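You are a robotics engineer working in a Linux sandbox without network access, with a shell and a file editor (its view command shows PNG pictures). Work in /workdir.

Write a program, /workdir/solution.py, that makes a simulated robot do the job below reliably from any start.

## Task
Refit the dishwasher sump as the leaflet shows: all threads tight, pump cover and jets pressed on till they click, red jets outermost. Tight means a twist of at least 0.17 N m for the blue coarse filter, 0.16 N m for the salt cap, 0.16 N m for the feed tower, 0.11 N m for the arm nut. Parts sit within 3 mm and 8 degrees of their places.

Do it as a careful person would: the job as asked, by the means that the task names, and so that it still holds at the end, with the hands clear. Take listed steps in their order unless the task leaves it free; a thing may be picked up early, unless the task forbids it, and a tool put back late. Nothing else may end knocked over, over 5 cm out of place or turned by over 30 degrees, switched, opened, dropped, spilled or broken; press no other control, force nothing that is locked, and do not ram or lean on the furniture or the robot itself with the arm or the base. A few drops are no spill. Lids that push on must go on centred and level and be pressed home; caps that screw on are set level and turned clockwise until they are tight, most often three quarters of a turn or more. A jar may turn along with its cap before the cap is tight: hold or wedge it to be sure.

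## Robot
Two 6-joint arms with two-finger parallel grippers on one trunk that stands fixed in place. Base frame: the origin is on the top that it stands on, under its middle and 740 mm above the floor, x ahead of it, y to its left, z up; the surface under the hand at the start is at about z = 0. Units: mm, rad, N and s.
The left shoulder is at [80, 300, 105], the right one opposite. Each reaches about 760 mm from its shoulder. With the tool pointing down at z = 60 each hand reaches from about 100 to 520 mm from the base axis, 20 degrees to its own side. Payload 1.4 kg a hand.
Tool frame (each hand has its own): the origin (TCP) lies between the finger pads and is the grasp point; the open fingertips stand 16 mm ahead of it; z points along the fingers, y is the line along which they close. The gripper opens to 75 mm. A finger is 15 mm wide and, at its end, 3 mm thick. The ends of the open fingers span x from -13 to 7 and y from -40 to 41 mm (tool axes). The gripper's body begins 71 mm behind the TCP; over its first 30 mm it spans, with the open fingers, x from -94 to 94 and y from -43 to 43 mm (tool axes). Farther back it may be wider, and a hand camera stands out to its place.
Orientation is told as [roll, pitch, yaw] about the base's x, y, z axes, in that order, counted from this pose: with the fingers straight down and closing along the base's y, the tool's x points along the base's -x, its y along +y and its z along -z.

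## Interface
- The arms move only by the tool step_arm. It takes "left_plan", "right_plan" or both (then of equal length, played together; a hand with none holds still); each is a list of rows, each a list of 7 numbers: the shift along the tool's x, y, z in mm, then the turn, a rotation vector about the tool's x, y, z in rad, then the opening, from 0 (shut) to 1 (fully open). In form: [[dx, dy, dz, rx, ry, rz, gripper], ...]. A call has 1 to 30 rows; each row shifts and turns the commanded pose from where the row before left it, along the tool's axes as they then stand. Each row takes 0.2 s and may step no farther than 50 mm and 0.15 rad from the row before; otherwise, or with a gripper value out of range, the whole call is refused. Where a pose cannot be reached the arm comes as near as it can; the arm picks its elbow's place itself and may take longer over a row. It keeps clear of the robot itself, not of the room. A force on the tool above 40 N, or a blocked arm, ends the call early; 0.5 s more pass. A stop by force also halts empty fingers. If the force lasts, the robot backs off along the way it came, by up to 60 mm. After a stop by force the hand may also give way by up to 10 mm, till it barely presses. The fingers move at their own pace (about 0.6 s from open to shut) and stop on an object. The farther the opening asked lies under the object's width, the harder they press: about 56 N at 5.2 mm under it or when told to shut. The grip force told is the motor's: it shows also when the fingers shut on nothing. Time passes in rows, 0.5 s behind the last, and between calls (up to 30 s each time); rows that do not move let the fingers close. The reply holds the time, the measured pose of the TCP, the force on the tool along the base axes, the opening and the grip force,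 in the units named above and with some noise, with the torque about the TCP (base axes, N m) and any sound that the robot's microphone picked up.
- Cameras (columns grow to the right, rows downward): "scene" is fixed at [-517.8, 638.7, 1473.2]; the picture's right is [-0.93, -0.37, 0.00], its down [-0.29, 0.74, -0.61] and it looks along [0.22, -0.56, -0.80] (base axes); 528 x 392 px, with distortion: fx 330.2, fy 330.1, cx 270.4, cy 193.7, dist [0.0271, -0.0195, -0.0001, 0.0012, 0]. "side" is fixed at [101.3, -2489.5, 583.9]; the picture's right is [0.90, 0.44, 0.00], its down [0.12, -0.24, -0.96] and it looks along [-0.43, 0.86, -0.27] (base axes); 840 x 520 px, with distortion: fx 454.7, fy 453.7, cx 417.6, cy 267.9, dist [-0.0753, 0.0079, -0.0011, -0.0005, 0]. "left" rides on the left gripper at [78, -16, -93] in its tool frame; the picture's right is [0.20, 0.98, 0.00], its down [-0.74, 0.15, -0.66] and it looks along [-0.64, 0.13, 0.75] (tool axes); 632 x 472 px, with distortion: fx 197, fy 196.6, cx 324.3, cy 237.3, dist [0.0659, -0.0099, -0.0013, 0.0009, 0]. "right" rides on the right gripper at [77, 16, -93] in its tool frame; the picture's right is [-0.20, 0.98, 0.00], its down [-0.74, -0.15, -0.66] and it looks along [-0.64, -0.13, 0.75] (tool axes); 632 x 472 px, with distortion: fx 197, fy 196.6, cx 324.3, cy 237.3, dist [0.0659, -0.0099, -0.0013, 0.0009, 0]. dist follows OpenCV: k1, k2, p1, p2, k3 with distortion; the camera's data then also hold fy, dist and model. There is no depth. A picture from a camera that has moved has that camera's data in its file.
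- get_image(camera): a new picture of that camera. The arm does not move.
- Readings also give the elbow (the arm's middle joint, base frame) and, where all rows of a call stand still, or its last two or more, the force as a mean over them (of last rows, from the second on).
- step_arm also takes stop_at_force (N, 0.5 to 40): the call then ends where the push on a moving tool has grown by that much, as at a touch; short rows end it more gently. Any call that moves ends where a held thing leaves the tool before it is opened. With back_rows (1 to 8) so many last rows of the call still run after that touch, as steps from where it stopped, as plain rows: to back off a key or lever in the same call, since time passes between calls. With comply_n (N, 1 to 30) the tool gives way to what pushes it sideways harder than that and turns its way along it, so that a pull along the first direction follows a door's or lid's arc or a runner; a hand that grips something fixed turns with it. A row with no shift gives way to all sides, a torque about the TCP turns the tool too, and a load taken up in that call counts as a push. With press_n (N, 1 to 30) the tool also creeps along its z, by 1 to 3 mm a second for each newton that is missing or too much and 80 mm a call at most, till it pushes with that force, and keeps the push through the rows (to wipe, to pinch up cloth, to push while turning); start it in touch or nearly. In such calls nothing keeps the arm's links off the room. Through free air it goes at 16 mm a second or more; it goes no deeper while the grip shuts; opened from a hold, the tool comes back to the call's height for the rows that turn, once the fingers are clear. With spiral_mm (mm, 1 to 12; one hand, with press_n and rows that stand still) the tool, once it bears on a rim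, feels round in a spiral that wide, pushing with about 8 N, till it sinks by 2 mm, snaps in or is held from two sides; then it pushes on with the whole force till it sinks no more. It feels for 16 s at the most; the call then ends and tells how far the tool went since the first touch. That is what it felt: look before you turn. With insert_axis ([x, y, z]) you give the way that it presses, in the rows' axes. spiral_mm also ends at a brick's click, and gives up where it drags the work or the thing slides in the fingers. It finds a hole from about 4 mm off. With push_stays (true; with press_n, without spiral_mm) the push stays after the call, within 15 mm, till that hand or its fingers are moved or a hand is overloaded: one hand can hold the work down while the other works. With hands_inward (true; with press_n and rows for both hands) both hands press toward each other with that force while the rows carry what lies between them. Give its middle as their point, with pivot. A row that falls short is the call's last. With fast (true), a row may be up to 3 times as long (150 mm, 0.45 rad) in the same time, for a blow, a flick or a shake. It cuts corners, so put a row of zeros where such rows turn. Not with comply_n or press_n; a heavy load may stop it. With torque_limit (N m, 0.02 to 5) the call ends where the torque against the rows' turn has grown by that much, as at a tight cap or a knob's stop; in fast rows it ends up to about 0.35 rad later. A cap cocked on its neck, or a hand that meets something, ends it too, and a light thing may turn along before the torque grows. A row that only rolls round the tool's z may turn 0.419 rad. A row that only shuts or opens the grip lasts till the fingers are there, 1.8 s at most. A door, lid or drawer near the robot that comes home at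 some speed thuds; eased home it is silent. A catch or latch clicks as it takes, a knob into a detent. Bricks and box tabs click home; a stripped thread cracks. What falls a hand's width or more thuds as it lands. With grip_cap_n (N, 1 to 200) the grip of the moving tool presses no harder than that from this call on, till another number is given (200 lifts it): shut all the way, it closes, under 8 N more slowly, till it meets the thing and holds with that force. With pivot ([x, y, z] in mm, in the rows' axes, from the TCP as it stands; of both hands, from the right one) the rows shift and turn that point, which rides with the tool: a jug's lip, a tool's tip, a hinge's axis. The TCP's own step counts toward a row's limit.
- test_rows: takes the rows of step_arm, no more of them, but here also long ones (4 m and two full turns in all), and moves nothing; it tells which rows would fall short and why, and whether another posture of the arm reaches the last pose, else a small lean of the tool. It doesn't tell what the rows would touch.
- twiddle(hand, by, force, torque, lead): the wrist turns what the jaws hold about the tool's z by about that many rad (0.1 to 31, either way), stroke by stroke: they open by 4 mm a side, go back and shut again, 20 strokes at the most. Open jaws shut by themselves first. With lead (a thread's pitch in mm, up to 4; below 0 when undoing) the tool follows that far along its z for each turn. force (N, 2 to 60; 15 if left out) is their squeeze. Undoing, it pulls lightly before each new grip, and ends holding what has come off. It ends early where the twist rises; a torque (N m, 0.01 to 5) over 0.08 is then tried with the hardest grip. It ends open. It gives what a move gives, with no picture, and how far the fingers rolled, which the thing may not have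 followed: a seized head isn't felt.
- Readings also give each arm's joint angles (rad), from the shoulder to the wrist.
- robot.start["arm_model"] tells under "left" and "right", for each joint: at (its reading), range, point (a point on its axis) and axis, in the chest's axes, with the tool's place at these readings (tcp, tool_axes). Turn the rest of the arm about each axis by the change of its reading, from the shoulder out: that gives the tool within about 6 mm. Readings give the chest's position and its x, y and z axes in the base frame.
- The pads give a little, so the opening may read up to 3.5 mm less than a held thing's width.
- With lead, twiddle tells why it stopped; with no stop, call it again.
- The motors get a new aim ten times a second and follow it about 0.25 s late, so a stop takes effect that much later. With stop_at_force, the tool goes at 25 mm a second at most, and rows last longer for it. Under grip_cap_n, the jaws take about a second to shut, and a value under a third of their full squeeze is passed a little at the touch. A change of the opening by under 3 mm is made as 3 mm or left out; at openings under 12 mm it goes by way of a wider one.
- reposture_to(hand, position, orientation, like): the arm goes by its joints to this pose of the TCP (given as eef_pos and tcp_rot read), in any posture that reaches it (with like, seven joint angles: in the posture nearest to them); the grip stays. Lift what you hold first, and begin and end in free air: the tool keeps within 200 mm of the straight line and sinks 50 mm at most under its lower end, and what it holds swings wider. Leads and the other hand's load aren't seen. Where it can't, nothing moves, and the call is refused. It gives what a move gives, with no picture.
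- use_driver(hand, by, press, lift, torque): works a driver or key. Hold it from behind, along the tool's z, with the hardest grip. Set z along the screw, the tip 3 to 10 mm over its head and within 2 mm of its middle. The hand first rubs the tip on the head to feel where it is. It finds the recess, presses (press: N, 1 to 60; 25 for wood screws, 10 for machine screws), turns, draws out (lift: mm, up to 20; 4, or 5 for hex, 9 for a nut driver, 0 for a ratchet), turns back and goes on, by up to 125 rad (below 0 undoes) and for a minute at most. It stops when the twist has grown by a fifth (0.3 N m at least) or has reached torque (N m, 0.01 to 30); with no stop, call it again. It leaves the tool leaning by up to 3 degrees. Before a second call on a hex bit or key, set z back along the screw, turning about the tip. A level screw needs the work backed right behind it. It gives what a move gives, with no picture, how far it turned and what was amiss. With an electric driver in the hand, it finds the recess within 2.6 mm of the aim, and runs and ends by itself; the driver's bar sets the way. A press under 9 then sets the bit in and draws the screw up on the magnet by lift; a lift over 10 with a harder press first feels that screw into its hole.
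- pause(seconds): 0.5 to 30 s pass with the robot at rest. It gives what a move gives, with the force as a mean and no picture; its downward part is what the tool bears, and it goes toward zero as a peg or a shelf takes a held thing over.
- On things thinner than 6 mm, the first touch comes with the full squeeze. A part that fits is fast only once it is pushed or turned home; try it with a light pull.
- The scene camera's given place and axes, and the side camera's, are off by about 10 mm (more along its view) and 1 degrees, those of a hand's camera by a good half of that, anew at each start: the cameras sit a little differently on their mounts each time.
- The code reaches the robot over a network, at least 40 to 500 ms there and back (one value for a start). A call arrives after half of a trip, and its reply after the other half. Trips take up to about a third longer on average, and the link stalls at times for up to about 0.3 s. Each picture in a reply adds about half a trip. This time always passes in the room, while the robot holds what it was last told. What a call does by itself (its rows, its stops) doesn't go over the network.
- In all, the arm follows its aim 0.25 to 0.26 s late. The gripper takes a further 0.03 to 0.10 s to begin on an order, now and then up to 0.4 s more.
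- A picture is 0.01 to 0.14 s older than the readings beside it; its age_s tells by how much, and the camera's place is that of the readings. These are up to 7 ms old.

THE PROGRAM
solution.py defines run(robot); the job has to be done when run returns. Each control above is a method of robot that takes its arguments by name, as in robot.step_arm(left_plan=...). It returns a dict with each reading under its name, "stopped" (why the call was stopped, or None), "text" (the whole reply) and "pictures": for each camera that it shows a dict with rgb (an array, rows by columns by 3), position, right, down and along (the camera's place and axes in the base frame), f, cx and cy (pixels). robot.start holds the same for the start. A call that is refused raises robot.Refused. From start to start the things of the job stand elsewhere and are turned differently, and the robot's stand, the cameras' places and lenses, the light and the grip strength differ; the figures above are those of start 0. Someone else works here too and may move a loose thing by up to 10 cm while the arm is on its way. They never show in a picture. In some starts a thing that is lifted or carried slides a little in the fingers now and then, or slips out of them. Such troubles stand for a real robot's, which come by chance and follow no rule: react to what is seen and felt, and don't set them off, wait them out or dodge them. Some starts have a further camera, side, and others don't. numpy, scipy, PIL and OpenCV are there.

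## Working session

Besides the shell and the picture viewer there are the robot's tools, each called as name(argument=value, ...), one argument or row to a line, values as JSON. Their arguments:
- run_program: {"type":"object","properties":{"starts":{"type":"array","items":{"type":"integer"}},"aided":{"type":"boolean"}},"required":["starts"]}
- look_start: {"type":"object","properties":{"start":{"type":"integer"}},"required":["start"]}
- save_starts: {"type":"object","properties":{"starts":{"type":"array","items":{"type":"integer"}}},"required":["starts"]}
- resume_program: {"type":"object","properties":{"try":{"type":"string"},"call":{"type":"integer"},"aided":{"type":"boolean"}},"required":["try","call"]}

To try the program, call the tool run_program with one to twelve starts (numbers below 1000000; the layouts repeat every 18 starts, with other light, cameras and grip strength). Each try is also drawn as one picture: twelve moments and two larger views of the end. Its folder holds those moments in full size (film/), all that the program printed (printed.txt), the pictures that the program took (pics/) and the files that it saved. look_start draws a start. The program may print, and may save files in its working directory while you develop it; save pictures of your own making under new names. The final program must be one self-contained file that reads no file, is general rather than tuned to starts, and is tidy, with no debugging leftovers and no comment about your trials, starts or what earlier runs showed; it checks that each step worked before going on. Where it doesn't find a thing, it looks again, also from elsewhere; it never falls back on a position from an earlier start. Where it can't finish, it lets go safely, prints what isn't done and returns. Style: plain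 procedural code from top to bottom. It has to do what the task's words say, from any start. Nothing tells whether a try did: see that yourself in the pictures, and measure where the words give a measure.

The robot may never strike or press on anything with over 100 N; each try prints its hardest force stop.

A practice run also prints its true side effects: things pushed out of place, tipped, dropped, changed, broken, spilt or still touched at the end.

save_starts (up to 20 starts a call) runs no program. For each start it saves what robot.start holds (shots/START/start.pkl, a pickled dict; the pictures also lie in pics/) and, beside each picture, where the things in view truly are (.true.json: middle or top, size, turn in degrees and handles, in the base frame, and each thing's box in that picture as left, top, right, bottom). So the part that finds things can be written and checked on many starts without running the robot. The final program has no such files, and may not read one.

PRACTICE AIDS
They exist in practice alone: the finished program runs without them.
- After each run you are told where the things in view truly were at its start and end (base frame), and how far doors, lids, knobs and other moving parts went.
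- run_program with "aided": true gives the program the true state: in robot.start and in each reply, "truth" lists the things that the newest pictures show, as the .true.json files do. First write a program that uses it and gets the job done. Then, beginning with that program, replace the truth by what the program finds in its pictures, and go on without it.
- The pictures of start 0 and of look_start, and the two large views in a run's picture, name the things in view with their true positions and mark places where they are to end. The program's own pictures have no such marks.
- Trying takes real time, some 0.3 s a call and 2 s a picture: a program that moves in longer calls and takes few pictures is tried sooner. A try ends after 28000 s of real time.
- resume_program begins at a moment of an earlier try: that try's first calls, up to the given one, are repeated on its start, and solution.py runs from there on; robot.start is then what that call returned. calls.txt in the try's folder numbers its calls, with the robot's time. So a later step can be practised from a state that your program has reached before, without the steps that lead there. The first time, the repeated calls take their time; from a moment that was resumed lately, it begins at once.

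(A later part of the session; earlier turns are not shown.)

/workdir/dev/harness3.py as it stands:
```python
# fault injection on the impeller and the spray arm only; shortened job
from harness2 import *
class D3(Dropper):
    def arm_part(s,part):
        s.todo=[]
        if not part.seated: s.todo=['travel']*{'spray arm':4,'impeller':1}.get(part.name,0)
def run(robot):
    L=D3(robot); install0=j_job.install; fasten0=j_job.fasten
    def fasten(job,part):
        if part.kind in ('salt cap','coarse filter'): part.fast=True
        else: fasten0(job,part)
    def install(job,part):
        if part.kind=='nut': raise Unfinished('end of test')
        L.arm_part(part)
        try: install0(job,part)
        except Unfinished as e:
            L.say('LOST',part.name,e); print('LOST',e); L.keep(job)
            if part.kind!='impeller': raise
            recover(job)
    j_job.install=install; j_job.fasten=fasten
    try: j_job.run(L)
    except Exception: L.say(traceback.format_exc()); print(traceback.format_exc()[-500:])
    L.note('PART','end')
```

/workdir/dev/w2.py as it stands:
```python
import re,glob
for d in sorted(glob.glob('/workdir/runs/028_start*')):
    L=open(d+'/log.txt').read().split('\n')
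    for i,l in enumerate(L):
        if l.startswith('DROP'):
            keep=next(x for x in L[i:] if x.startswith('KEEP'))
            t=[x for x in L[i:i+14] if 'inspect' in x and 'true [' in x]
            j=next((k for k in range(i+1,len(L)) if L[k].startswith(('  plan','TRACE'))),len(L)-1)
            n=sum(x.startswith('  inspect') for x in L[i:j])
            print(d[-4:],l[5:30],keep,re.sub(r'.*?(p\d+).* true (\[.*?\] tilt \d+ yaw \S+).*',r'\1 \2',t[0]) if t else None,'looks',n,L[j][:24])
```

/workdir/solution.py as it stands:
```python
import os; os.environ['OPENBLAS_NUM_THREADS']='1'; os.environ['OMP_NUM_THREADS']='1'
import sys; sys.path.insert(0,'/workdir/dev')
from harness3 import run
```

run_program(
  starts=[2016,2017,2018,2019,2020,2021,2023,2025,2026,2028,2030,2032],
  aided=true,
)

```text
start 2016: the program ran to its end; ended at 1544 s after 704 calls; force stops 0; side effects: none; picture: runs/029_start2016/film.png
truly, at the start (base frame, mm): flat sieve middle [433.0, 245.0, 19.0], turned -90.0 degrees; fine filter middle [470.0, 400.0, 32.0], turned 94.0 degrees; salt strainer middle [317.0, -173.0, 24.0], turned 37.0 degrees; spray arm middle [246.0, 10.0, 24.0], turned -90.0 degrees; pump cover middle [283.0, -309.0, 28.0], turned 149.0 degrees; blue coarse filter middle [325.0, 415.0, 37.0], turned -168.0 degrees; salt cap middle [392.0, -378.0, 27.0], turned -151.0 degrees; feed tower middle [318.0, 303.0, 28.0], turned 155.0 degrees; arm nut middle [179.0, 157.0, 10.0], turned 12.0 degrees; red jet middle [482.0, -201.0, 20.0], turned -147.0 degrees; green jet middle [449.0, -273.0, 20.0], turned 165.0 degrees; green jet middle [324.0, -235.0, 20.0], turned -23.0 degrees; red jet middle [529.0, -340.0, 9.0], turned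 -134.0 degrees; dishwasher sump middle [400.0, 10.0, 32.0], turned -90.0 degrees; red tea towel middle [366.0, -581.0, 25.0], its own corners [[510.0, -597.0, 1.0], [363.0, -517.0, 3.0], [269.0, -660.0, 1.0], [381.0, -652.0, 1.0]], 21% lying open; beige work board middle [358.0, 10.0, 11.0], turned -90.0 degrees
truly, at the end (base frame, mm): salt strainer middle [435.0, -90.0, 48.0], turned 45.0 degrees; yellow bearing ring middle [422.0, 10.0, 102.0], turned -156.0 degrees; spray arm middle [269.0, 65.0, 24.0], turned -96.0 degrees; pump cover middle [348.0, -42.0, 52.0], turned 179.0 degrees; blue coarse filter middle [382.0, 92.0, 67.0], turned 79.0 degrees; salt cap middle [436.0, -90.0, 59.0], turned -172.0 degrees; feed tower middle [422.0, 10.0, 87.0], turned -98.0 degrees; arm nut middle [179.0, 157.0, 10.0], turned 12.0 degrees; red jet middle [482.0, -201.0, 20.0], turned -147.0 degrees; green jet middle [449.0, -273.0, 20.0], turned 165.0 degrees; green jet middle [324.0, -235.0, 20.0], turned -23.0 degrees; red jet middle [529.0, -340.0, 9.0], turned -134.0 degrees; red tea towel middle [366.0, -581.0, 25.0], its own corners [[510.0, -597.0, 1.0], [363.0, -517.0, 3.0], [269.0, -660.0, 1.0], [381.0, -652.0, 1.0]], 21% lying open
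impeller: it slipped out of the fingers
spray arm: it slipped out of the fingers
spray arm: it is no longer where it was
LOST the spray arm was not found
Stopped: the spray arm was not found
Not done: spray arm, arm nut, green jet, green jet, red jet, red jet

start 2017: the program ran to its end; ended at 1047 s after 545 calls; force stops 0; side effects: none; picture: runs/029_start2017/film.png
truly, at the start (base frame, mm): pump impeller middle [201.0, -411.0, 20.0], turned 35.0 degrees; flat sieve middle [433.0, 195.0, 19.0], turned -90.0 degrees; fine filter middle [475.0, 325.0, 32.0], turned -108.0 degrees; salt strainer middle [343.0, -255.0, 24.0], turned -90.0 degrees; yellow bearing ring middle [253.0, 195.0, 26.0], turned -90.0 degrees; spray arm middle [148.0, -7.0, 13.0], turned -76.0 degrees; pump cover middle [222.0, -213.0, 28.0], turned -46.0 degrees; blue coarse filter middle [322.0, 345.0, 37.0], turned 117.0 degrees; salt cap middle [455.0, -359.0, 27.0], turned -46.0 degrees; feed tower middle [335.0, 194.0, 28.0], turned -105.0 degrees; arm nut middle [195.0, 244.0, 10.0], turned -82.0 degrees; red jet middle [386.0, -218.0, 20.0], turned 171.0 degrees; green jet middle [491.0, -470.0, 9.0], turned -136.0 degrees; green jet middle [434.0, -440.0, 20.0], turned 76.0 degrees; red jet middle [382.0, -426.0, 20.0], turned -26.0 degrees; dishwasher sump middle [400.0, -40.0, 32.0], turned -90.0 degrees
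truly, at the end (base frame, mm): pump impeller middle [348.0, -92.0, 49.0], turned 138.0 degrees; flat sieve middle [382.0, 43.0, 43.0], turned -117.0 degrees; fine filter middle [383.0, 42.0, 56.0], turned -147.0 degrees; salt strainer middle [436.0, -140.0, 48.0], turned -83.0 degrees; yellow bearing ring middle [422.0, -40.0, 102.0], turned -111.0 degrees; spray arm middle [382.0, -44.0, 85.0], turned -90.0 degrees; pump cover middle [348.0, -92.0, 52.0], turned -25.0 degrees; blue coarse filter middle [382.0, 42.0, 67.0], turned 3.0 degrees; salt cap middle [436.0, -140.0, 59.0], turned -66.0 degrees; feed tower middle [422.0, -40.0, 87.0], turned 135.0 degrees; arm nut middle [195.0, 244.0, 10.0], turned -82.0 degrees; green jet middle [491.0, -470.0, 9.0], turned -136.0 degrees; green jet middle [434.0, -440.0, 20.0], turned 76.0 degrees; red jet middle [382.0, -426.0, 20.0], turned -27.0 degrees; red tea towel middle [366.0, -631.0, 25.0], its own corners [[510.0, -647.0, 1.0], [363.0, -567.0, 3.0], [269.0, -710.0, 1.0], [381.0, -702.0, 1.0]], 21% lying open
impeller: it slipped out of the fingers
spray arm: it slipped out of the fingers
LOST the spray arm was not found
Stopped: the spray arm was not found
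Not done: spray arm, arm nut, green jet, green jet, red jet, red jet

start 2018: the program ran to its end; ended at 1282 s after 592 calls; force stops 0; side effects: none; picture: runs/029_start2018/film.png
truly, at the start (base frame, mm): pump impeller middle [172.0, 42.0, 14.0], turned -60.0 degrees; flat sieve middle [457.0, 384.0, 19.0], turned -167.0 degrees; fine filter middle [409.0, 556.0, 32.0], turned 12.0 degrees; salt strainer middle [301.0, -32.0, 24.0], turned -158.0 degrees; yellow bearing ring middle [253.0, 395.0, 26.0], turned -90.0 degrees; spray arm middle [246.0, 160.0, 24.0], turned -90.0 degrees; pump cover middle [194.0, -142.0, 23.0], turned -112.0 degrees; blue coarse filter middle [323.0, 541.0, 37.0], turned -46.0 degrees; salt cap middle [442.0, -273.0, 22.0], turned -70.0 degrees; feed tower middle [356.0, 422.0, 28.0], turned -21.0 degrees; arm nut middle [181.0, 375.0, 10.0], turned -178.0 degrees; red jet middle [389.0, -16.0, 20.0], turned 134.0 degrees; green jet middle [306.0, -180.0, 20.0], turned -93.0 degrees; green jet middle [461.0, -196.0, 20.0], turned 93.0 degrees; red jet middle [497.0, -106.0, 20.0], turned 113.0 degrees; red tea towel middle [366.0, -431.0, 25.0], its own corners [[510.0, -447.0, 1.0], [363.0, -367.0, 3.0], [269.0, -510.0, 1.0], [381.0, -502.0, 1.0]], 21% lying open
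truly, at the end (base frame, mm): pump impeller middle [348.0, 109.0, 49.0], turned -43.0 degrees; flat sieve middle [383.0, 243.0, 43.0], turned 170.0 degrees; fine filter middle [383.0, 243.0, 56.0], turned -33.0 degrees; salt strainer middle [436.0, 61.0, 48.0], turned -136.0 degrees; yellow bearing ring middle [422.0, 160.0, 102.0], turned -144.0 degrees; spray arm middle [345.0, 164.0, 42.0], turned -32.0 degrees; pump cover middle [348.0, 109.0, 52.0], turned -89.0 degrees; blue coarse filter middle [382.0, 243.0, 67.0], turned -158.0 degrees; salt cap middle [436.0, 61.0, 59.0], turned 2.0 degrees; feed tower middle [422.0, 161.0, 87.0], turned 138.0 degrees; arm nut middle [181.0, 375.0, 10.0], turned -178.0 degrees; green jet middle [306.0, -180.0, 20.0], turned -93.0 degrees; red tea towel middle [366.0, -431.0, 25.0], its own corners [[510.0, -447.0, 1.0], [363.0, -367.0, 3.0], [269.0, -510.0, 1.0], [381.0, -502.0, 1.0]], 21% lying open; beige work board middle [358.0, 160.0, 11.0], turned -90.0 degrees; dishwasher sump middle [400.0, 161.0, 32.0], turned -90.0 degrees; tidy rail middle [256.0, 480.0, -231.0], turned -90.0 degrees
impeller: it slipped out of the fingers
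spray arm: it slipped out of the fingers
spray arm: it slipped out of the fingers
spray arm: it slipped out of the fingers
LOST the spray arm was not found
Stopped: the spray arm was not found
Not done: spray arm, arm nut, green jet, green jet, red jet, red jet

start 2019: the program ran to its end; ended at 1442 s after 611 calls; force stops 0; side effects: none; picture: runs/029_start2019/film.png
truly, at the start (base frame, mm): pump impeller middle [242.0, -329.0, 25.0], turned 81.0 degrees; flat sieve middle [457.0, 352.0, 19.0], turned 98.0 degrees; fine filter middle [355.0, 427.0, 32.0], turned -156.0 degrees; salt strainer middle [362.0, -157.0, 24.0], turned -11.0 degrees; yellow bearing ring middle [253.0, 295.0, 26.0], turned -90.0 degrees; spray arm middle [186.0, 78.0, 13.0], turned -92.0 degrees; pump cover middle [188.0, -228.0, 22.0], turned 21.0 degrees; blue coarse filter middle [488.0, 473.0, 37.0], turned -164.0 degrees; salt cap middle [479.0, -262.0, 27.0], turned -28.0 degrees; feed tower middle [347.0, 349.0, 28.0], turned -45.0 degrees; arm nut middle [280.0, 345.0, 21.0], turned 127.0 degrees; red jet middle [415.0, -136.0, 20.0], turned -15.0 degrees; green jet middle [419.0, -218.0, 20.0], turned -80.0 degrees; green jet middle [306.0, -320.0, 20.0], turned -106.0 degrees; red jet middle [412.0, -368.0, 9.0], turned -54.0 degrees; dishwasher sump middle [400.0, 60.0, 32.0], turned -90.0 degrees
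truly, at the end (base frame, mm): pump impeller middle [348.0, 8.0, 49.0], turned 148.0 degrees; flat sieve middle [382.0, 142.0, 43.0], turned 72.0 degrees; fine filter middle [382.0, 142.0, 56.0], turned 144.0 degrees; salt strainer middle [436.0, -40.0, 48.0], turned -7.0 degrees; yellow bearing ring middle [422.0, 60.0, 102.0], turned -147.0 degrees; spray arm middle [247.0, 83.0, 24.0], turned -87.0 degrees; pump cover middle [348.0, 8.0, 52.0], turned -28.0 degrees; blue coarse filter middle [382.0, 142.0, 67.0], turned 88.0 degrees; salt cap middle [436.0, -40.0, 59.0], turned -58.0 degrees; feed tower middle [422.0, 60.0, 87.0], turned 155.0 degrees; arm nut middle [280.0, 345.0, 21.0], turned 127.0 degrees; green jet middle [306.0, -320.0, 20.0], turned -107.0 degrees; red jet middle [412.0, -368.0, 9.0], turned -54.0 degrees; red tea towel middle [366.0, -531.0, 25.0], its own corners [[510.0, -547.0, 1.0], [363.0, -467.0, 3.0], [269.0, -610.0, 1.0], [381.0, -602.0, 1.0]], 21% lying open
impeller: it slipped out of the fingers
spray arm: it slipped out of the fingers
spray arm: no hand can take it where it lies
spray arm: no hand can take it where it lies
spray arm: no hand can take it where it lies
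spray arm: no hand can take it where it lies
spray arm: no hand can take it where it lies
spray arm: no hand can take it where it lies
spray arm: no hand can take it where it lies
spray arm: no hand can take it where it lies
spray arm: no hand can take it where it lies
spray arm: no hand can take it where it lies
spray arm: no hand can take it where it lies
spray arm: no hand can take it where it lies
spray arm: no hand can take it where it lies
LOST the spray arm could not be fitted
Stopped: the spray arm could not be fitted
Not done: spray arm, arm nut, green jet, green jet, red jet, red jet

start 2020: the program ran to its end; ended at 1728 s after 815 calls; force stops 0; side effects: none; picture: runs/029_start2020/film.png
truly, at the start (base frame, mm): pump impeller middle [238.0, -107.0, 25.0], turned 98.0 degrees; flat sieve middle [433.0, 295.0, 19.0], turned -90.0 degrees; fine filter middle [354.0, 471.0, 32.0], turned -101.0 degrees; salt strainer middle [375.0, -127.0, 24.0], turned -132.0 degrees; yellow bearing ring middle [253.0, 295.0, 26.0], turned -90.0 degrees; spray arm middle [245.0, 97.0, 24.0], turned 88.0 degrees; pump cover middle [227.0, -273.0, 28.0], turned -4.0 degrees; blue coarse filter middle [292.0, 372.0, 37.0], turned -26.0 degrees; salt cap middle [322.0, -280.0, 27.0], turned 163.0 degrees; feed tower middle [464.0, 452.0, 27.0], turned -14.0 degrees; arm nut middle [152.0, 355.0, 10.0], turned 159.0 degrees; red jet middle [530.0, -158.0, 9.0], turned 73.0 degrees; green jet middle [432.0, -329.0, 20.0], turned -133.0 degrees; green jet middle [495.0, -369.0, 8.0], turned 180.0 degrees; red jet middle [482.0, -253.0, 20.0], turned 151.0 degrees; dishwasher sump middle [400.0, 60.0, 32.0], turned -90.0 degrees
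truly, at the end (base frame, mm): pump impeller middle [348.0, 8.0, 49.0], turned 115.0 degrees; flat sieve middle [382.0, 141.0, 43.0], turned -108.0 degrees; fine filter middle [382.0, 142.0, 56.0], turned -161.0 degrees; salt strainer middle [436.0, -39.0, 48.0], turned -115.0 degrees; yellow bearing ring middle [422.0, 60.0, 102.0], turned -136.0 degrees; spray arm middle [292.0, 82.0, 36.0], turned 89.0 degrees; pump cover middle [348.0, 8.0, 52.0], turned 69.0 degrees; blue coarse filter middle [382.0, 142.0, 67.0], turned -127.0 degrees; salt cap middle [436.0, -40.0, 59.0], turned 136.0 degrees; feed tower middle [422.0, 60.0, 87.0], turned -90.0 degrees; arm nut middle [152.0, 355.0, 10.0], turned 159.0 degrees; green jet middle [432.0, -329.0, 20.0], turned -133.0 degrees; green jet middle [495.0, -369.0, 8.0], turned 180.0 degrees; red jet middle [482.0, -253.0, 20.0], turned 150.0 degrees; red tea towel middle [366.0, -531.0, 25.0], its own corners [[510.0, -547.0, 1.0], [363.0, -467.0, 3.0], [269.0, -610.0, 1.0], [381.0, -602.0, 1.0]], 21% lying open
salt strainer: it slipped out of the fingers
impeller: it slipped out of the fingers
impeller: it is no longer where it was
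spray arm: it slipped out of the fingers
spray arm: no hand can take it where it lies
spray arm: no hand can take it where it lies
spray arm: no hand can take it where it lies
spray arm: no hand can take it where it lies
spray arm: no hand can take it where it lies
spray arm: no hand can take it where it lies
spray arm: no hand can take it where it lies
spray arm: no hand can take it where it lies
spray arm: no hand can take it where it lies
spray arm: no hand can take it where it lies
spray arm: no hand can take it where it lies
spray arm: no hand can take it where it lies
spray arm: no hand can take it where it lies
LOST the spray arm could not be fitted
Stopped: the spray arm could not be fitted
Not done: spray arm, arm nut, green jet, green jet, red jet, red jet

start 2021: the program ran to its end; ended at 1451 s after 663 calls; force stops 0; side effects: none; picture: runs/029_start2021/film.png
truly, at the start (base frame, mm): pump impeller middle [172.0, -58.0, 14.0], turned 38.0 degrees; flat sieve middle [341.0, 406.0, 19.0], turned -81.0 degrees; fine filter middle [515.0, 441.0, 28.0], turned 2.0 degrees; salt strainer middle [343.0, -55.0, 24.0], turned -90.0 degrees; yellow bearing ring middle [253.0, 395.0, 26.0], turned -90.0 degrees; spray arm middle [219.0, 177.0, 24.0], turned -90.0 degrees; pump cover middle [272.0, -220.0, 28.0], turned 151.0 degrees; blue coarse filter middle [377.0, 517.0, 37.0], turned -167.0 degrees; salt cap middle [426.0, -273.0, 22.0], turned -164.0 degrees; feed tower middle [532.0, 716.0, 17.0], turned 68.0 degrees; arm nut middle [162.0, 392.0, 10.0], turned 143.0 degrees; red jet middle [458.0, -14.0, 20.0], turned -77.0 degrees; green jet middle [298.0, -76.0, 20.0], turned 138.0 degrees; red jet middle [392.0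, -139.0, 20.0], turned -171.0 degrees; red tea towel middle [366.0, -431.0, 25.0], its own corners [[510.0, -447.0, 1.0], [363.0, -367.0, 3.0], [269.0, -510.0, 1.0], [381.0, -502.0, 1.0]], 21% lying open; outlet tee middle [346.0, -286.0, -231.0], turned -90.0 degrees
truly, at the end (base frame, mm): pump impeller middle [348.0, 108.0, 49.0], turned 69.0 degrees; flat sieve middle [382.0, 242.0, 43.0], turned -117.0 degrees; fine filter middle [382.0, 242.0, 56.0], turned -13.0 degrees; salt strainer middle [436.0, 60.0, 48.0], turned -80.0 degrees; yellow bearing ring middle [422.0, 160.0, 102.0], turned -145.0 degrees; spray arm middle [243.0, 166.0, 24.0], turned -90.0 degrees; pump cover middle [348.0, 108.0, 52.0], turned -165.0 degrees; blue coarse filter middle [382.0, 242.0, 67.0], turned 91.0 degrees; salt cap middle [436.0, 60.0, 59.0], turned -119.0 degrees; feed tower middle [422.0, 160.0, 87.0], turned 123.0 degrees; arm nut middle [162.0, 392.0, 10.0], turned 143.0 degrees; green jet middle [523.0, -206.0, 9.0], turned -63.0 degrees; green jet middle [298.0, -76.0, 20.0], turned 138.0 degrees; red jet middle [392.0, -139.0, 20.0], turned -172.0 degrees; red tea towel middle [366.0, -431.0, 25.0], its own corners [[510.0, -447.0, 1.0], [363.0, -367.0, 3.0], [269.0, -510.0, 1.0], [381.0, -502.0, 1.0]], 21% lying open; beige work board middle [358.0, 160.0, 11.0], turned -90.0 degrees
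impeller: it slipped out of the fingers
feed tower: the hand did not get down to it
feed tower: the hand did not get down to it
spray arm: it slipped out of the fingers
spray arm: no hand can take it where it lies
spray arm: no hand can take it where it lies
spray arm: no hand can take it where it lies
spray arm: no hand can take it where it lies
spray arm: no hand can take it where it lies
spray arm: no hand can take it where it lies
spray arm: no hand can take it where it lies
spray arm: no hand can take it where it lies
spray arm: no hand can take it where it lies
spray arm: no hand can take it where it lies
spray arm: no hand can take it where it lies
spray arm: no hand can take it where it lies
spray arm: no hand can take it where it lies
LOST the spray arm could not be fitted
Stopped: the spray arm could not be fitted
Not done: spray arm, arm nut, green jet, green jet, red jet, red jet

start 2023: the program ran to its end; ended at 1627 s after 751 calls; force stops 0; side effects: none; picture: runs/029_start2023/film.png
truly, at the start (base frame, mm): pump impeller middle [162.0, 85.0, 14.0], turned -43.0 degrees; flat sieve middle [433.0, 295.0, 19.0], turned -90.0 degrees; fine filter middle [403.0, 390.0, 32.0], turned -173.0 degrees; salt strainer middle [399.0, -123.0, 24.0], turned -135.0 degrees; yellow bearing ring middle [253.0, 295.0, 26.0], turned -90.0 degrees; spray arm middle [246.0, 60.0, 24.0], turned -90.0 degrees; pump cover middle [172.0, -84.0, 17.0], turned 2.0 degrees; blue coarse filter middle [294.0, 459.0, 37.0], turned -37.0 degrees; salt cap middle [479.0, -350.0, 27.0], turned -159.0 degrees; feed tower middle [502.0, 470.0, 27.0], turned 47.0 degrees; arm nut middle [148.0, 312.0, 10.0], turned 9.0 degrees; red jet middle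 [456.0, -105.0, 20.0], turned 26.0 degrees; green jet middle [401.0, -170.0, 20.0], turned -90.0 degrees; green jet middle [298.0, -175.0, 20.0], turned 155.0 degrees; red jet middle [410.0, -378.0, 9.0], turned -36.0 degrees; dishwasher sump middle [400.0, 60.0, 32.0], turned -90.0 degrees
truly, at the end (base frame, mm): pump impeller middle [285.0, 32.0, 25.0], turned -48.0 degrees; flat sieve middle [382.0, 142.0, 43.0], turned -123.0 degrees; fine filter middle [382.0, 142.0, 56.0], turned 138.0 degrees; salt strainer middle [435.0, -40.0, 48.0], turned -131.0 degrees; spray arm middle [422.0, 60.0, 119.0], turned -90.0 degrees; pump cover middle [348.0, 8.0, 52.0], turned -9.0 degrees; blue coarse filter middle [382.0, 142.0, 67.0], turned -154.0 degrees; salt cap middle [436.0, -40.0, 59.0], turned -176.0 degrees; feed tower middle [422.0, 60.0, 87.0], turned -90.0 degrees; arm nut middle [148.0, 312.0, 10.0], turned 9.0 degrees; green jet middle [298.0, -175.0, 20.0], turned 155.0 degrees; red jet middle [410.0, -378.0, 9.0], turned -36.0 degrees; red tea towel middle [366.0, -531.0, 25.0], its own corners [[510.0, -547.0, 1.0], [363.0, -467.0, 3.0], [269.0, -610.0, 1.0], [381.0, -602.0, 1.0]], 21% lying open
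impeller: it slipped out of the fingers
LOST the impeller was not found
spray arm: it slipped out of the fingers
spray arm: it slipped out of the fingers
spray arm: it slipped out of the fingers
spray arm: it slipped out of the fingers
Stopped: end of test
Not done: impeller, arm nut, green jet, green jet, red jet, red jet

start 2025: the program ran to its end; ended at 1239 s after 718 calls; force stops 0; side effects: none; picture: runs/029_start2025/film.png
truly, at the start (base frame, mm): pump impeller middle [171.0, 58.0, 14.0], turned 110.0 degrees; flat sieve middle [432.0, 308.0, 19.0], turned 95.0 degrees; fine filter middle [436.0, 492.0, 27.0], turned -69.0 degrees; salt strainer middle [348.0, -116.0, 24.0], turned -10.0 degrees; yellow bearing ring middle [253.0, 295.0, 26.0], turned -90.0 degrees; spray arm middle [246.0, 60.0, 24.0], turned -90.0 degrees; pump cover middle [251.0, -193.0, 28.0], turned 141.0 degrees; blue coarse filter middle [326.0, 473.0, 37.0], turned -173.0 degrees; salt cap middle [507.0, -357.0, 22.0], turned -42.0 degrees; feed tower middle [333.0, 315.0, 63.0], turned -90.0 degrees; arm nut middle [198.0, 400.0, 15.0], turned -47.0 degrees; red jet middle [492.0, -158.0, 20.0], turned -155.0 degrees; green jet middle [348.0, -209.0, 20.0], turned -46.0 degrees; green jet middle [411.0, -251.0, 20.0], turned -47.0 degrees; red jet middle [404.0, -298.0, 20.0], turned -149.0 degrees; dishwasher sump middle [400.0, 60.0, 32.0], turned -90.0 degrees
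truly, at the end (base frame, mm): pump impeller middle [348.0, 8.0, 49.0], turned 69.0 degrees; flat sieve middle [382.0, 141.0, 43.0], turned 49.0 degrees; fine filter middle [382.0, 142.0, 56.0], turned -132.0 degrees; salt strainer middle [436.0, -40.0, 48.0], turned -7.0 degrees; spray arm middle [422.0, 60.0, 119.0], turned -91.0 degrees; pump cover middle [348.0, 8.0, 52.0], turned 158.0 degrees; blue coarse filter middle [382.0, 142.0, 67.0], turned 69.0 degrees; salt cap middle [436.0, -40.0, 59.0], turned -59.0 degrees; feed tower middle [422.0, 60.0, 87.0], turned -75.0 degrees; arm nut middle [195.0, 400.0, 14.0], turned -47.0 degrees; red tea towel middle [366.0, -531.0, 25.0], its own corners [[510.0, -547.0, 1.0], [363.0, -467.0, 3.0], [269.0, -610.0, 1.0], [381.0, -602.0, 1.0]], 21% lying open
impeller: it slipped out of the fingers
impeller: the hand did not get down to it
impeller: the hand did not get down to it
impeller: the fingers did not close on it as they should
impeller: the fingers did not close on it as they should
spray arm: it slipped out of the fingers
spray arm: it slipped out of the fingers
spray arm: it slipped out of the fingers
spray arm: the hand did not get down to it
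spray arm: it slipped out of the fingers
spray arm: it slipped out of the fingers
Stopped: end of test
Not done: arm nut, green jet, green jet, red jet, red jet

start 2026: the program ran to its end; ended at 1128 s after 543 calls; force stops 0; side effects: none; picture: runs/029_start2026/film.png
truly, at the start (base frame, mm): pump impeller middle [150.0, -11.0, 14.0], turned -157.0 degrees; flat sieve middle [445.0, 534.0, 19.0], turned 174.0 degrees; fine filter middle [327.0, 572.0, 32.0], turned 163.0 degrees; salt strainer middle [313.0, -36.0, 24.0], turned 102.0 degrees; yellow bearing ring middle [253.0, 395.0, 26.0], turned -90.0 degrees; spray arm middle [230.0, 127.0, 24.0], turned 95.0 degrees; pump cover middle [279.0, -157.0, 28.0], turned 86.0 degrees; blue coarse filter middle [462.0, 396.0, 37.0], turned -50.0 degrees; salt cap middle [437.0, -201.0, 27.0], turned -30.0 degrees; feed tower middle [343.0, 475.0, 28.0], turned -89.0 degrees; arm nut middle [182.0, 459.0, 10.0], turned 107.0 degrees; red jet middle [514.0, -42.0, 9.0], turned 101.0 degrees; green jet middle [477.0, -269.0, 9.0], turned -76.0 degrees; green jet middle [353.0, -252.0, 20.0], turned 15.0 degrees; red jet middle [377.0, -209.0, 20.0], turned -66.0 degrees; red tea towel middle [366.0, -431.0, 25.0], its own corners [[510.0, -447.0, 1.0], [363.0, -367.0, 3.0], [269.0, -510.0, 1.0], [381.0, -502.0, 1.0]], 21% lying open
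truly, at the end (base frame, mm): pump impeller middle [348.0, 108.0, 49.0], turned -121.0 degrees; flat sieve middle [382.0, 242.0, 43.0], turned 134.0 degrees; fine filter middle [382.0, 242.0, 56.0], turned 102.0 degrees; salt strainer middle [435.0, 60.0, 48.0], turned 126.0 degrees; yellow bearing ring middle [422.0, 160.0, 102.0], turned -161.0 degrees; spray arm middle [330.0, 171.0, 42.0], turned 147.0 degrees; pump cover middle [348.0, 108.0, 52.0], turned 112.0 degrees; blue coarse filter middle [382.0, 242.0, 67.0], turned -127.0 degrees; salt cap middle [436.0, 60.0, 59.0], turned -46.0 degrees; feed tower middle [422.0, 160.0, 87.0], turned -125.0 degrees; arm nut middle [182.0, 459.0, 10.0], turned 107.0 degrees; red jet middle [514.0, -42.0, 9.0], turned 101.0 degrees; red tea towel middle [366.0, -431.0, 25.0], its own corners [[510.0, -447.0, 1.0], [363.0, -367.0, 3.0], [269.0, -510.0, 1.0], [381.0, -502.0, 1.0]], 21% lying open; beige work board middle [358.0, 160.0, 11.0], turned -90.0 degrees; dishwasher sump middle [400.0, 160.0, 32.0], turned -90.0 degrees
impeller: it slipped out of the fingers
spray arm: it slipped out of the fingers
spray arm: it slipped out of the fingers
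LOST the spray arm was not found
Stopped: the spray arm was not found
Not done: spray arm, arm nut, green jet, green jet, red jet, red jet

start 2028: the program ran to its end; ended at 1502 s after 673 calls; force stops 0; side effects: none; picture: runs/029_start2028/film.png
truly, at the start (base frame, mm): pump impeller middle [177.0, 23.0, 14.0], turned 60.0 degrees; flat sieve middle [433.0, 395.0, 19.0], turned -90.0 degrees; fine filter middle [358.0, 622.0, 23.0], turned 174.0 degrees; salt strainer middle [343.0, -55.0, 24.0], turned -90.0 degrees; yellow bearing ring middle [253.0, 395.0, 26.0], turned -90.0 degrees; spray arm middle [246.0, 160.0, 24.0], turned -90.0 degrees; pump cover middle [218.0, -155.0, 28.0], turned 154.0 degrees; blue coarse filter middle [301.0, 487.0, 37.0], turned 17.0 degrees; salt cap middle [509.0, -234.0, 25.0], turned -136.0 degrees; feed tower middle [333.0, 415.0, 63.0], turned -90.0 degrees; arm nut middle [170.0, 335.0, 10.0], turned -109.0 degrees; red jet middle [451.0, -48.0, 20.0], turned -102.0 degrees; green jet middle [343.0, -143.0, 20.0], turned 85.0 degrees; green jet middle [413.0, -86.0, 20.0], turned 169.0 degrees; red jet middle [313.0, -218.0, 20.0], turned 42.0 degrees; red tea towel middle [366.0, -431.0, 25.0], its own corners [[510.0, -447.0, 1.0], [363.0, -367.0, 3.0], [269.0, -510.0, 1.0], [381.0, -502.0, 1.0]], 21% lying open
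truly, at the end (base frame, mm): pump impeller middle [348.0, 108.0, 49.0], turned 49.0 degrees; flat sieve middle [383.0, 242.0, 43.0], turned -121.0 degrees; fine filter middle [382.0, 242.0, 56.0], turned 124.0 degrees; salt strainer middle [436.0, 60.0, 48.0], turned -71.0 degrees; yellow bearing ring middle [422.0, 160.0, 102.0], turned -147.0 degrees; spray arm middle [245.0, 158.0, 24.0], turned -92.0 degrees; pump cover middle [348.0, 108.0, 52.0], turned -174.0 degrees; blue coarse filter middle [382.0, 242.0, 67.0], turned -84.0 degrees; salt cap middle [436.0, 60.0, 59.0], turned -152.0 degrees; feed tower middle [422.0, 160.0, 87.0], turned -84.0 degrees; arm nut middle [170.0, 335.0, 10.0], turned -109.0 degrees; red jet middle [451.0, -48.0, 20.0], turned -102.0 degrees; green jet middle [343.0, -143.0, 20.0], turned 85.0 degrees; green jet middle [413.0, -86.0, 20.0], turned 169.0 degrees; red jet middle [313.0, -218.0, 20.0], turned 42.0 degrees; red tea towel middle [366.0, -431.0, 25.0], its own corners [[510.0, -447.0, 1.0], [363.0, -367.0, 3.0], [269.0, -510.0, 1.0], [381.0, -502.0, 1.0]], 21% lying open
flat sieve: it slipped out of the fingers
impeller: it slipped out of the fingers
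impeller: it is no longer where it was
spray arm: it slipped out of the fingers
spray arm: no hand can take it where it lies
spray arm: no hand can take it where it lies
spray arm: no hand can take it where it lies
spray arm: no hand can take it where it lies
spray arm: no hand can take it where it lies
spray arm: no hand can take it where it lies
spray arm: no hand can take it where it lies
spray arm: no hand can take it where it lies
spray arm: no hand can take it where it lies
spray arm: no hand can take it where it lies
spray arm: no hand can take it where it lies
spray arm: no hand can take it where it lies
spray arm: no hand can take it where it lies
LOST the spray arm could not be fitted
Stopped: the spray arm could not be fitted
Not done: spray arm, arm nut, green jet, green jet, red jet, red jet

start 2030: the program ran to its end; ended at 2029 s after 995 calls; force stops 0; side effects: none; picture: runs/029_start2030/film.png
truly, at the start (base frame, mm): pump impeller middle [177.0, 9.0, 14.0], turned -162.0 degrees; flat sieve middle [433.0, 345.0, 19.0], turned -90.0 degrees; fine filter middle [494.0, 446.0, 32.0], turned -20.0 degrees; salt strainer middle [479.0, -79.0, 24.0], turned -64.0 degrees; yellow bearing ring middle [253.0, 345.0, 26.0], turned -90.0 degrees; spray arm middle [246.0, 110.0, 24.0], turned -90.0 degrees; pump cover middle [162.0, -203.0, 17.0], turned -126.0 degrees; blue coarse filter middle [393.0, 569.0, 22.0], turned 17.0 degrees; salt cap middle [424.0, -206.0, 27.0], turned -127.0 degrees; feed tower middle [295.0, 435.0, 28.0], turned -9.0 degrees; arm nut middle [198.0, 356.0, 15.0], turned -89.0 degrees; red jet middle [412.0, -86.0, 20.0], turned 149.0 degrees; green jet middle [396.0, -297.0, 20.0], turned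 12.0 degrees; green jet middle [532.0, -308.0, 9.0], turned 65.0 degrees; red tea towel middle [366.0, -481.0, 25.0], its own corners [[510.0, -497.0, 1.0], [363.0, -417.0, 3.0], [269.0, -560.0, 1.0], [381.0, -552.0, 1.0]], 21% lying open; outlet tee middle [346.0, -336.0, -231.0], turned -90.0 degrees
truly, at the end (base frame, mm): pump impeller middle [348.0, 58.0, 49.0], turned 140.0 degrees; flat sieve middle [382.0, 192.0, 43.0], turned -103.0 degrees; fine filter middle [382.0, 192.0, 56.0], turned -57.0 degrees; salt strainer middle [436.0, 10.0, 48.0], turned -42.0 degrees; yellow bearing ring middle [422.0, 110.0, 102.0], turned -152.0 degrees; spray arm middle [403.0, 11.0, 58.0], turned -89.0 degrees; pump cover middle [348.0, 58.0, 52.0], turned -77.0 degrees; blue coarse filter middle [382.0, 192.0, 67.0], turned -79.0 degrees; salt cap middle [436.0, 10.0, 59.0], turned -151.0 degrees; feed tower middle [422.0, 110.0, 87.0], turned 146.0 degrees; arm nut middle [193.0, 356.0, 14.0], turned -89.0 degrees; red jet middle [412.0, -86.0, 20.0], turned 149.0 degrees; green jet middle [396.0, -297.0, 20.0], turned 12.0 degrees; green jet middle [532.0, -308.0, 9.0], turned 65.0 degrees; red jet middle [515.0, -232.0, 8.0], turned 88.0 degrees; red tea towel middle [366.0, -481.0, 25.0], its own corners [[510.0, -497.0, 1.0], [363.0, -417.0, 3.0], [269.0, -560.0, 1.0], [381.0, -552.0, 1.0]], 21% lying open
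impeller: it slipped out of the fingers
impeller: the hand did not get down to it
impeller: it is no longer where it was
impeller: the hand did not get down to it
impeller: the fingers did not close on it as they should
impeller: the fingers did not close on it as they should
spray arm: it slipped out of the fingers
spray arm: it slipped out of the fingers
spray arm: it slipped out of the fingers
spray arm: no hand can take it where it lies
spray arm: no hand can take it where it lies
spray arm: no hand can take it where it lies
spray arm: no hand can take it where it lies
spray arm: no hand can take it where it lies
spray arm: no hand can take it where it lies
spray arm: no hand can take it where it lies
spray arm: no hand can take it where it lies
spray arm: no hand can take it where it lies
spray arm: no hand can take it where it lies
spray arm: no hand can take it where it lies
LOST the spray arm could not be fitted
Stopped: the spray arm could not be fitted
Not done: spray arm, arm nut, green jet, green jet, red jet, red jet

start 2032: the program ran to its end; ended at 992 s after 605 calls; force stops 0; side effects: none; picture: runs/029_start2032/film.png
truly, at the start (base frame, mm): flat sieve middle [433.0, 495.0, 19.0], turned -90.0 degrees; fine filter middle [521.0, 641.0, 27.0], turned -149.0 degrees; salt strainer middle [450.0, 64.0, 24.0], turned 55.0 degrees; spray arm middle [217.0, 317.0, 24.0], turned -89.0 degrees; pump cover middle [194.0, -74.0, 23.0], turned -68.0 degrees; blue coarse filter middle [403.0, 705.0, 22.0], turned 36.0 degrees; salt cap middle [344.0, -11.0, 27.0], turned -4.0 degrees; feed tower middle [331.0, 593.0, 28.0], turned 106.0 degrees; red jet middle [521.0, 49.0, 8.0], turned 88.0 degrees; green jet middle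 [482.0, 2.0, 20.0], turned 141.0 degrees; green jet middle [407.0, -168.0, 9.0], turned -139.0 degrees; red jet middle [416.0, -101.0, 20.0], turned -25.0 degrees; dishwasher sump middle [400.0, 260.0, 32.0], turned -90.0 degrees; red tea towel middle [366.0, -331.0, 25.0], its own corners [[510.0, -347.0, 1.0], [363.0, -267.0, 3.0], [269.0, -410.0, 1.0], [381.0, -402.0, 1.0]], 21% lying open; beige work board middle [358.0, 260.0, 11.0], turned -90.0 degrees; sump leaflet middle [633.0, 260.0, 133.0], turned -90.0 degrees
truly, at the end (base frame, mm): flat sieve middle [382.0, 342.0, 43.0], turned -105.0 degrees; fine filter middle [382.0, 342.0, 56.0], turned 167.0 degrees; yellow bearing ring middle [422.0, 260.0, 102.0], turned -148.0 degrees; spray arm middle [391.0, 271.0, 74.0], turned -129.0 degrees; pump cover middle [348.0, 208.0, 52.0], turned -16.0 degrees; blue coarse filter middle [381.0, 342.0, 67.0], turned -38.0 degrees; salt cap middle [436.0, 160.0, 59.0], turned -33.0 degrees; feed tower middle [422.0, 260.0, 87.0], turned -83.0 degrees; green jet middle [482.0, 2.0, 20.0], turned 141.0 degrees; red jet middle [416.0, -101.0, 20.0], turned -25.0 degrees; red tea towel middle [366.0, -331.0, 25.0], its own corners [[510.0, -347.0, 1.0], [363.0, -267.0, 3.0], [269.0, -410.0, 1.0], [381.0, -402.0, 1.0]], 21% lying open; beige work board middle [358.0, 260.0, 11.0], turned -90.0 degrees; dishwasher sump middle [400.0, 260.0, 32.0], turned -90.0 degrees; dish drainer leaflet middle [597.0, -748.0, 213.0], turned -90.0 degrees
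impeller: it slipped out of the fingers
spray arm: it slipped out of the fingers
spray arm: no hand can take it where it lies
spray arm: no hand can take it where it lies
spray arm: no hand can take it where it lies
spray arm: no hand can take it where it lies
spray arm: no hand can take it where it lies
spray arm: no hand can take it where it lies
spray arm: no hand can take it where it lies
spray arm: no hand can take it where it lies
spray arm: no hand can take it where it lies
spray arm: no hand can take it where it lies
spray arm: no hand can take it where it lies
spray arm: no hand can take it where it lies
spray arm: no hand can take it where it lies
LOST the spray arm could not be fitted
Stopped: the spray arm could not be fitted
Not done: spray arm, arm nut, green jet, green jet, red jet, red jet
```

```bash
cd /workdir; cp tmp/solution_021.py solution.py; sed -i 's/028_start/029_start/' dev/w2.py; python dev/w2.py | grep -v impeller | cut -c1-150; grep -h "by edges\|fallen" runs/029*/log.txt | cut -c1-150
```

```text
2016 spray arm travel row 3 of KEEP 417 p111 [269.0, 65.0, 24.0] tilt 161 yaw -96.0 looks 12   plan right 1003.63 lea
2017 spray arm travel row 8 of KEEP 398 p101 [382.0, -44.0, 85.0] tilt 144 yaw -90.0 looks 13 TRACE Traceback (most re
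2018 spray arm travel row 5 of KEEP 389 p102 [352.0, 173.0, 70.0] tilt 14 yaw -76.0 looks 1   plan left 3.98 lean 25
2018 spray arm travel row 3 of KEEP 436 p123 [360.0, 184.0, 65.0] tilt 21 yaw -69.0 looks 1   plan left 3.91 lean 25
2018 spray arm travel row 5 of KEEP 455 p130 [345.0, 164.0, 42.0] tilt 175 yaw -32.0 looks 13 TRACE Traceback (most re
2019 spray arm travel row 6 of KEEP 389 p102 [247.0, 83.0, 24.0] tilt 161 yaw -87.0 looks 2   plan left 1003.45 lean
2020 spray arm travel row 4 of KEEP 593 p209 [292.0, 82.0, 36.0] tilt 45 yaw 89.0 looks 2   plan left 1003.55 lean
2021 spray arm travel row 4 of KEEP 419 p114 [243.0, 166.0, 24.0] tilt 161 yaw -90.0 looks 5   plan left 1003.79 lean
2023 spray arm travel row 3 of KEEP 491 p157 [268.0, -7.0, 34.0] tilt 34 yaw -83.0 looks 2   plan left 3.98 lean 40
2023 spray arm travel row 4 of KEEP 540 p178 [301.0, 37.0, 50.0] tilt 6 yaw -94.0 looks 1   plan left 4.62 lean 35
2023 spray arm travel row 2 of KEEP 588 p199 [233.0, 65.0, 24.0] tilt 161 yaw -102.0 looks 7   plan left 3.27 lean 30
2023 spray arm travel row 6 of KEEP 689 p246 [280.0, 29.0, 37.0] tilt 18 yaw -88.0 looks 1   plan left 3.94 lean 40
2025 spray arm travel row 5 of KEEP 506 p138 [275.0, 77.0, 24.0] tilt 0 yaw -96.0 looks 2   plan right 3.94 lean 4
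2025 spray arm travel row 2 of KEEP 574 p165 [280.0, 74.0, 24.0] tilt 0 yaw -96.0 looks 1   plan left 4.94 lean 30
2025 spray arm travel row 3 of KEEP 639 p192 [277.0, 70.0, 24.0] tilt 0 yaw -87.0 looks 1   plan left 4.71 lean 45
2025 spray arm travel row 2 of KEEP 658 p199 [265.0, 96.0, 24.0] tilt 0 yaw -87.0 looks 1   plan left 4.53 lean -3
2026 spray arm travel row 5 of KEEP 359 p96 [334.0, 140.0, 78.0] tilt 13 yaw 100.0 looks 2   plan left 3.77 lean 30
2026 spray arm travel row 4 of KEEP 411 p119 [330.0, 171.0, 42.0] tilt 175 yaw 147.0 looks 13 TRACE Traceback (most re
2028 spray arm travel row 4 of KEEP 437 p121 [245.0, 158.0, 24.0] tilt 161 yaw -92.0 looks 3   plan left 1003.67 lean
2030 spray arm travel row 7 of KEEP 675 p217 [391.0, 75.0, 76.0] tilt 16 yaw -87.0 looks 1   plan left 6.19 lean 45
2030 spray arm travel row 2 of KEEP 721 p238 [386.0, 52.0, 58.0] tilt 90 yaw -74.0 looks 2   plan left 1003.41 lean
2030 spray arm travel row 3 of KEEP 747 p247 [403.0, 11.0, 58.0] tilt 90 yaw -89.0 looks 6   plan left 1003.42 lean
2032 spray arm travel row 8 of KEEP 396 p108 [391.0, 271.0, 74.0] tilt 93 yaw -129.0 looks 1   plan left 1003.83 lean
  by edges 0.57 [501.0 53.4 33.3]
      #99 p125 fallen 0.44: mine-true [228.0 -17.2 0.5] true [269.0, 65.0, 24.0] tilt 161 yaw -96.0 [4.0, 43.0]
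      #100 p125 fallen 0.44: mine-true [228.0 -17.2 0.5] true [269.0, 65.0, 24.0] tilt 161 yaw -96.0 [4.0, 43.0]
  by edges 0.49 [531.3 -36.5 19.2]
      #109 p147 fallen 0.28: mine-true [257.9 -106.4 -5.1] true [269.0, 65.0, 24.0] tilt 161 yaw -96.0 [4.0, 43.0]
      #110 p147 fallen 0.28: mine-true [257.9 -106.4 -5.1] true [269.0, 65.0, 24.0] tilt 161 yaw -96.0 [4.0, 43.0]
  by edges 0.53 [518.7 23.9 38.5]
      #121 p169 fallen 0.29: mine-true [243.4 -45.7 14.7] true [269.0, 65.0, 24.0] tilt 161 yaw -96.0 [4.0, 43.0]
      #122 p169 fallen 0.29: mine-true [243.4 -45.7 14.7] true [269.0, 65.0, 24.0] tilt 161 yaw -96.0 [4.0, 43.0]
  by edges 0.49 [525.3 73.5 35.3]
      #133 p195 fallen 0.39: mine-true [249.8 5.5 10.2] true [269.0, 65.0, 24.0] tilt 161 yaw -96.0 [4.0, 43.0]
      #134 p195 fallen 0.39: mine-true [249.8 5.5 10.2] true [269.0, 65.0, 24.0] tilt 161 yaw -96.0 [4.0, 43.0]
  by edges 0.52 [542.5 -113.4 9.6]
      #90 p115 fallen 0.31: mine-true [152.1 -78.6 -74.9] true [382.0, -44.0, 85.0] tilt 144 yaw -90.0 [20.0, 150.0]
      #91 p115 fallen 0.31: mine-true [152.1 -78.6 -74.9] true [382.0, -44.0, 85.0] tilt 144 yaw -90.0 [20.0, 150.0]
  by edges 0.53 [514.8 -55.7 32.4]
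      #100 p137 fallen 0.29: mine-true [129.9 -8.9 -49.9] true [382.0, -44.0, 85.0] tilt 144 yaw -90.0 [20.0, 150.0]
      #101 p137 fallen 0.29: mine-true [129.9 -8.9 -49.9] true [382.0, -44.0, 85.0] tilt 144 yaw -90.0 [20.0, 150.0]
  by edges 0.48 [499.8 -2.0 46.9]
      #110 p159 fallen 0.31: mine-true [120.8 44.2 -40.0] true [382.0, -44.0, 85.0] tilt 144 yaw -90.0 [20.0, 150.0]
      #111 p159 fallen 0.31: mine-true [120.8 44.2 -40.0] true [382.0, -44.0, 85.0] tilt 144 yaw -90.0 [20.0, 150.0]
  by edges 0.59 [355.2 171.5 69.8]
      #91 p116 fallen 0.57: mine-true [-1.2 0.2 -0.5] true [352.0, 173.0, 70.0] tilt 14 yaw -76.0 [28.0, 112.0]
      #92 p116 fallen 0.57: mine-true [-1.2 0.2 -0.5] true [352.0, 173.0, 70.0] tilt 14 yaw -76.0 [28.0, 112.0]
  by edges 0.46 [527.8 152.6 24.7]
      #107 p144 fallen 0.27: mine-true [176.2 -14.6 -16.3] true [345.0, 164.0, 42.0] tilt 175 yaw -32.0 [18.0, 67.0]
      #108 p144 fallen 0.27: mine-true [176.2 -14.6 -16.3] true [345.0, 164.0, 42.0] tilt 175 yaw -32.0 [18.0, 67.0]
  by edges 0.45 [530.9 147.1 22.3]
  by edges 0.39 [498.7 172.1 57.4]
  by edges 0.46 [498.8 134.5 26.2]
      #99 p130 fallen 0.31: mine-true [242.2 -37.4 1.4] true [243.0, 166.0, 24.0] tilt 161 yaw -90.0 [4.0, 43.0]
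      #100 p130 fallen 0.31: mine-true [242.2 -37.4 1.4] true [243.0, 166.0, 24.0] tilt 161 yaw -90.0 [4.0, 43.0]
  by edges 0.70 [295.1 32.9 49.1]
      #116 p192 fallen 0.64: mine-true [0.0 -0.5 -1.3] true [301.0, 37.0, 50.0] tilt 6 yaw -94.0 [32.0, 67.0]
      #117 p192 fallen 0.64: mine-true [0.0 -0.5 -1.3] true [301.0, 37.0, 50.0] tilt 6 yaw -94.0 [32.0, 67.0]
  by edges 0.47 [497.8 14.8 14.5]
      #123 p213 fallen 0.29: mine-true [270.3 -44.0 -11.2] true [233.0, 65.0, 24.0] tilt 161 yaw -102.0 [4.0, 43.0]
      #124 p213 fallen 0.29: mine-true [270.3 -44.0 -11.2] true [233.0, 65.0, 24.0] tilt 161 yaw -102.0 [4.0, 43.0]
  by edges 0.48 [518.2 118.2 26.2]
      #133 p235 fallen 0.30: mine-true [296.3 63.9 2.3] true [233.0, 65.0, 24.0] tilt 161 yaw -102.0 [4.0, 43.0]
      #134 p235 fallen 0.30: mine-true [296.3 63.9 2.3] true [233.0, 65.0, 24.0] tilt 161 yaw -102.0 [4.0, 43.0]
  by edges 0.59 [274.2 25.5 36.5]
      #146 p260 fallen 0.61: mine-true [0.3 -0.4 -1.2] true [280.0, 29.0, 37.0] tilt 18 yaw -88.0 [5.0, 68.0]
      #147 p260 fallen 0.61: mine-true [0.3 -0.4 -1.2] true [280.0, 29.0, 37.0] tilt 18 yaw -88.0 [5.0, 68.0]
  by edges 0.72 [285.8 69.0 22.6]
      #119 p179 fallen 0.71: mine-true [-0.3 -0.4 -0.9] true [280.0, 74.0, 24.0] tilt 0 yaw -96.0 [11.0, 36.0]
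      #120 p179 fallen 0.71: mine-true [-0.3 -0.4 -0.9] true [280.0, 74.0, 24.0] tilt 0 yaw -96.0 [11.0, 36.0]
  by edges 0.64 [270.3 90.2 22.9]
      #135 p213 fallen 0.69: mine-true [-0.3 0.3 -0.8] true [265.0, 96.0, 24.0] tilt 0 yaw -87.0 [11.0, 36.0]
      #136 p213 fallen 0.69: mine-true [-0.3 0.3 -0.8] true [265.0, 96.0, 24.0] tilt 0 yaw -87.0 [11.0, 36.0]
  by edges 0.60 [333.5 141.5 77.5]
      #87 p112 fallen 0.70: mine-true [-0.6 -0.8 -1.0] true [334.0, 140.0, 78.0] tilt 13 yaw 100.0 [32.0, 124.0]
      #88 p112 fallen 0.70: mine-true [-0.6 -0.8 -1.0] true [334.0, 140.0, 78.0] tilt 13 yaw 100.0 [32.0, 124.0]
  by edges 0.41 [497.2 159.5 40.3]
  by edges 0.40 [520.7 213.0 34.7]
  by edges 0.44 [525.5 155.1 24.9]
  by edges 0.46 [509.7 165.7 33.5]
      #104 p135 fallen 0.31: mine-true [266.9 12.2 13.8] true [245.0, 158.0, 24.0] tilt 161 yaw -92.0 [4.0, 43.0]
      #105 p135 fallen 0.31: mine-true [266.9 12.2 13.8] true [245.0, 158.0, 24.0] tilt 161 yaw -92.0 [4.0, 43.0]
  by edges 0.63 [403.2 63.8 75.4]
      #137 p231 fallen 0.63: mine-true [-0.8 0.4 -0.4] true [391.0, 75.0, 76.0] tilt 16 yaw -87.0 [22.0, 130.0]
      #138 p231 fallen 0.63: mine-true [-0.8 0.4 -0.4] true [391.0, 75.0, 76.0] tilt 16 yaw -87.0 [22.0, 130.0]
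  by edges 0.51 [414.3 -0.6 57.5]
      #163 p283 fallen 0.46: mine-true [-0.5 -0.9 -2.5] true [403.0, 11.0, 58.0] tilt 90 yaw -89.0 [26.0, 90.0]
      #164 p283 fallen 0.46: mine-true [-0.5 -0.9 -2.5] true [403.0, 11.0, 58.0] tilt 90 yaw -89.0 [26.0, 90.0]
  by edges 0.50 [420.2 -5.8 51.9]
      #179 p349 fallen 0.54: mine-true [-1.2 -0.4 -0.6] true [403.0, 11.0, 58.0] tilt 90 yaw -89.0 [26.0, 90.0]
      #180 p349 fallen 0.54: mine-true [-1.2 -0.4 -0.6] true [403.0, 11.0, 58.0] tilt 90 yaw -89.0 [26.0, 90.0]
  by edges 0.50 [389.5 271.8 74.0]
      #97 p122 fallen 0.54: mine-true [0.5 -1.1 -0.8] true [391.0, 271.0, 74.0] tilt 93 yaw -129.0 [22.0, 126.0]
      #98 p122 fallen 0.54: mine-true [0.5 -1.1 -0.8] true [391.0, 271.0, 74.0] tilt 93 yaw -129.0 [22.0, 126.0]
```

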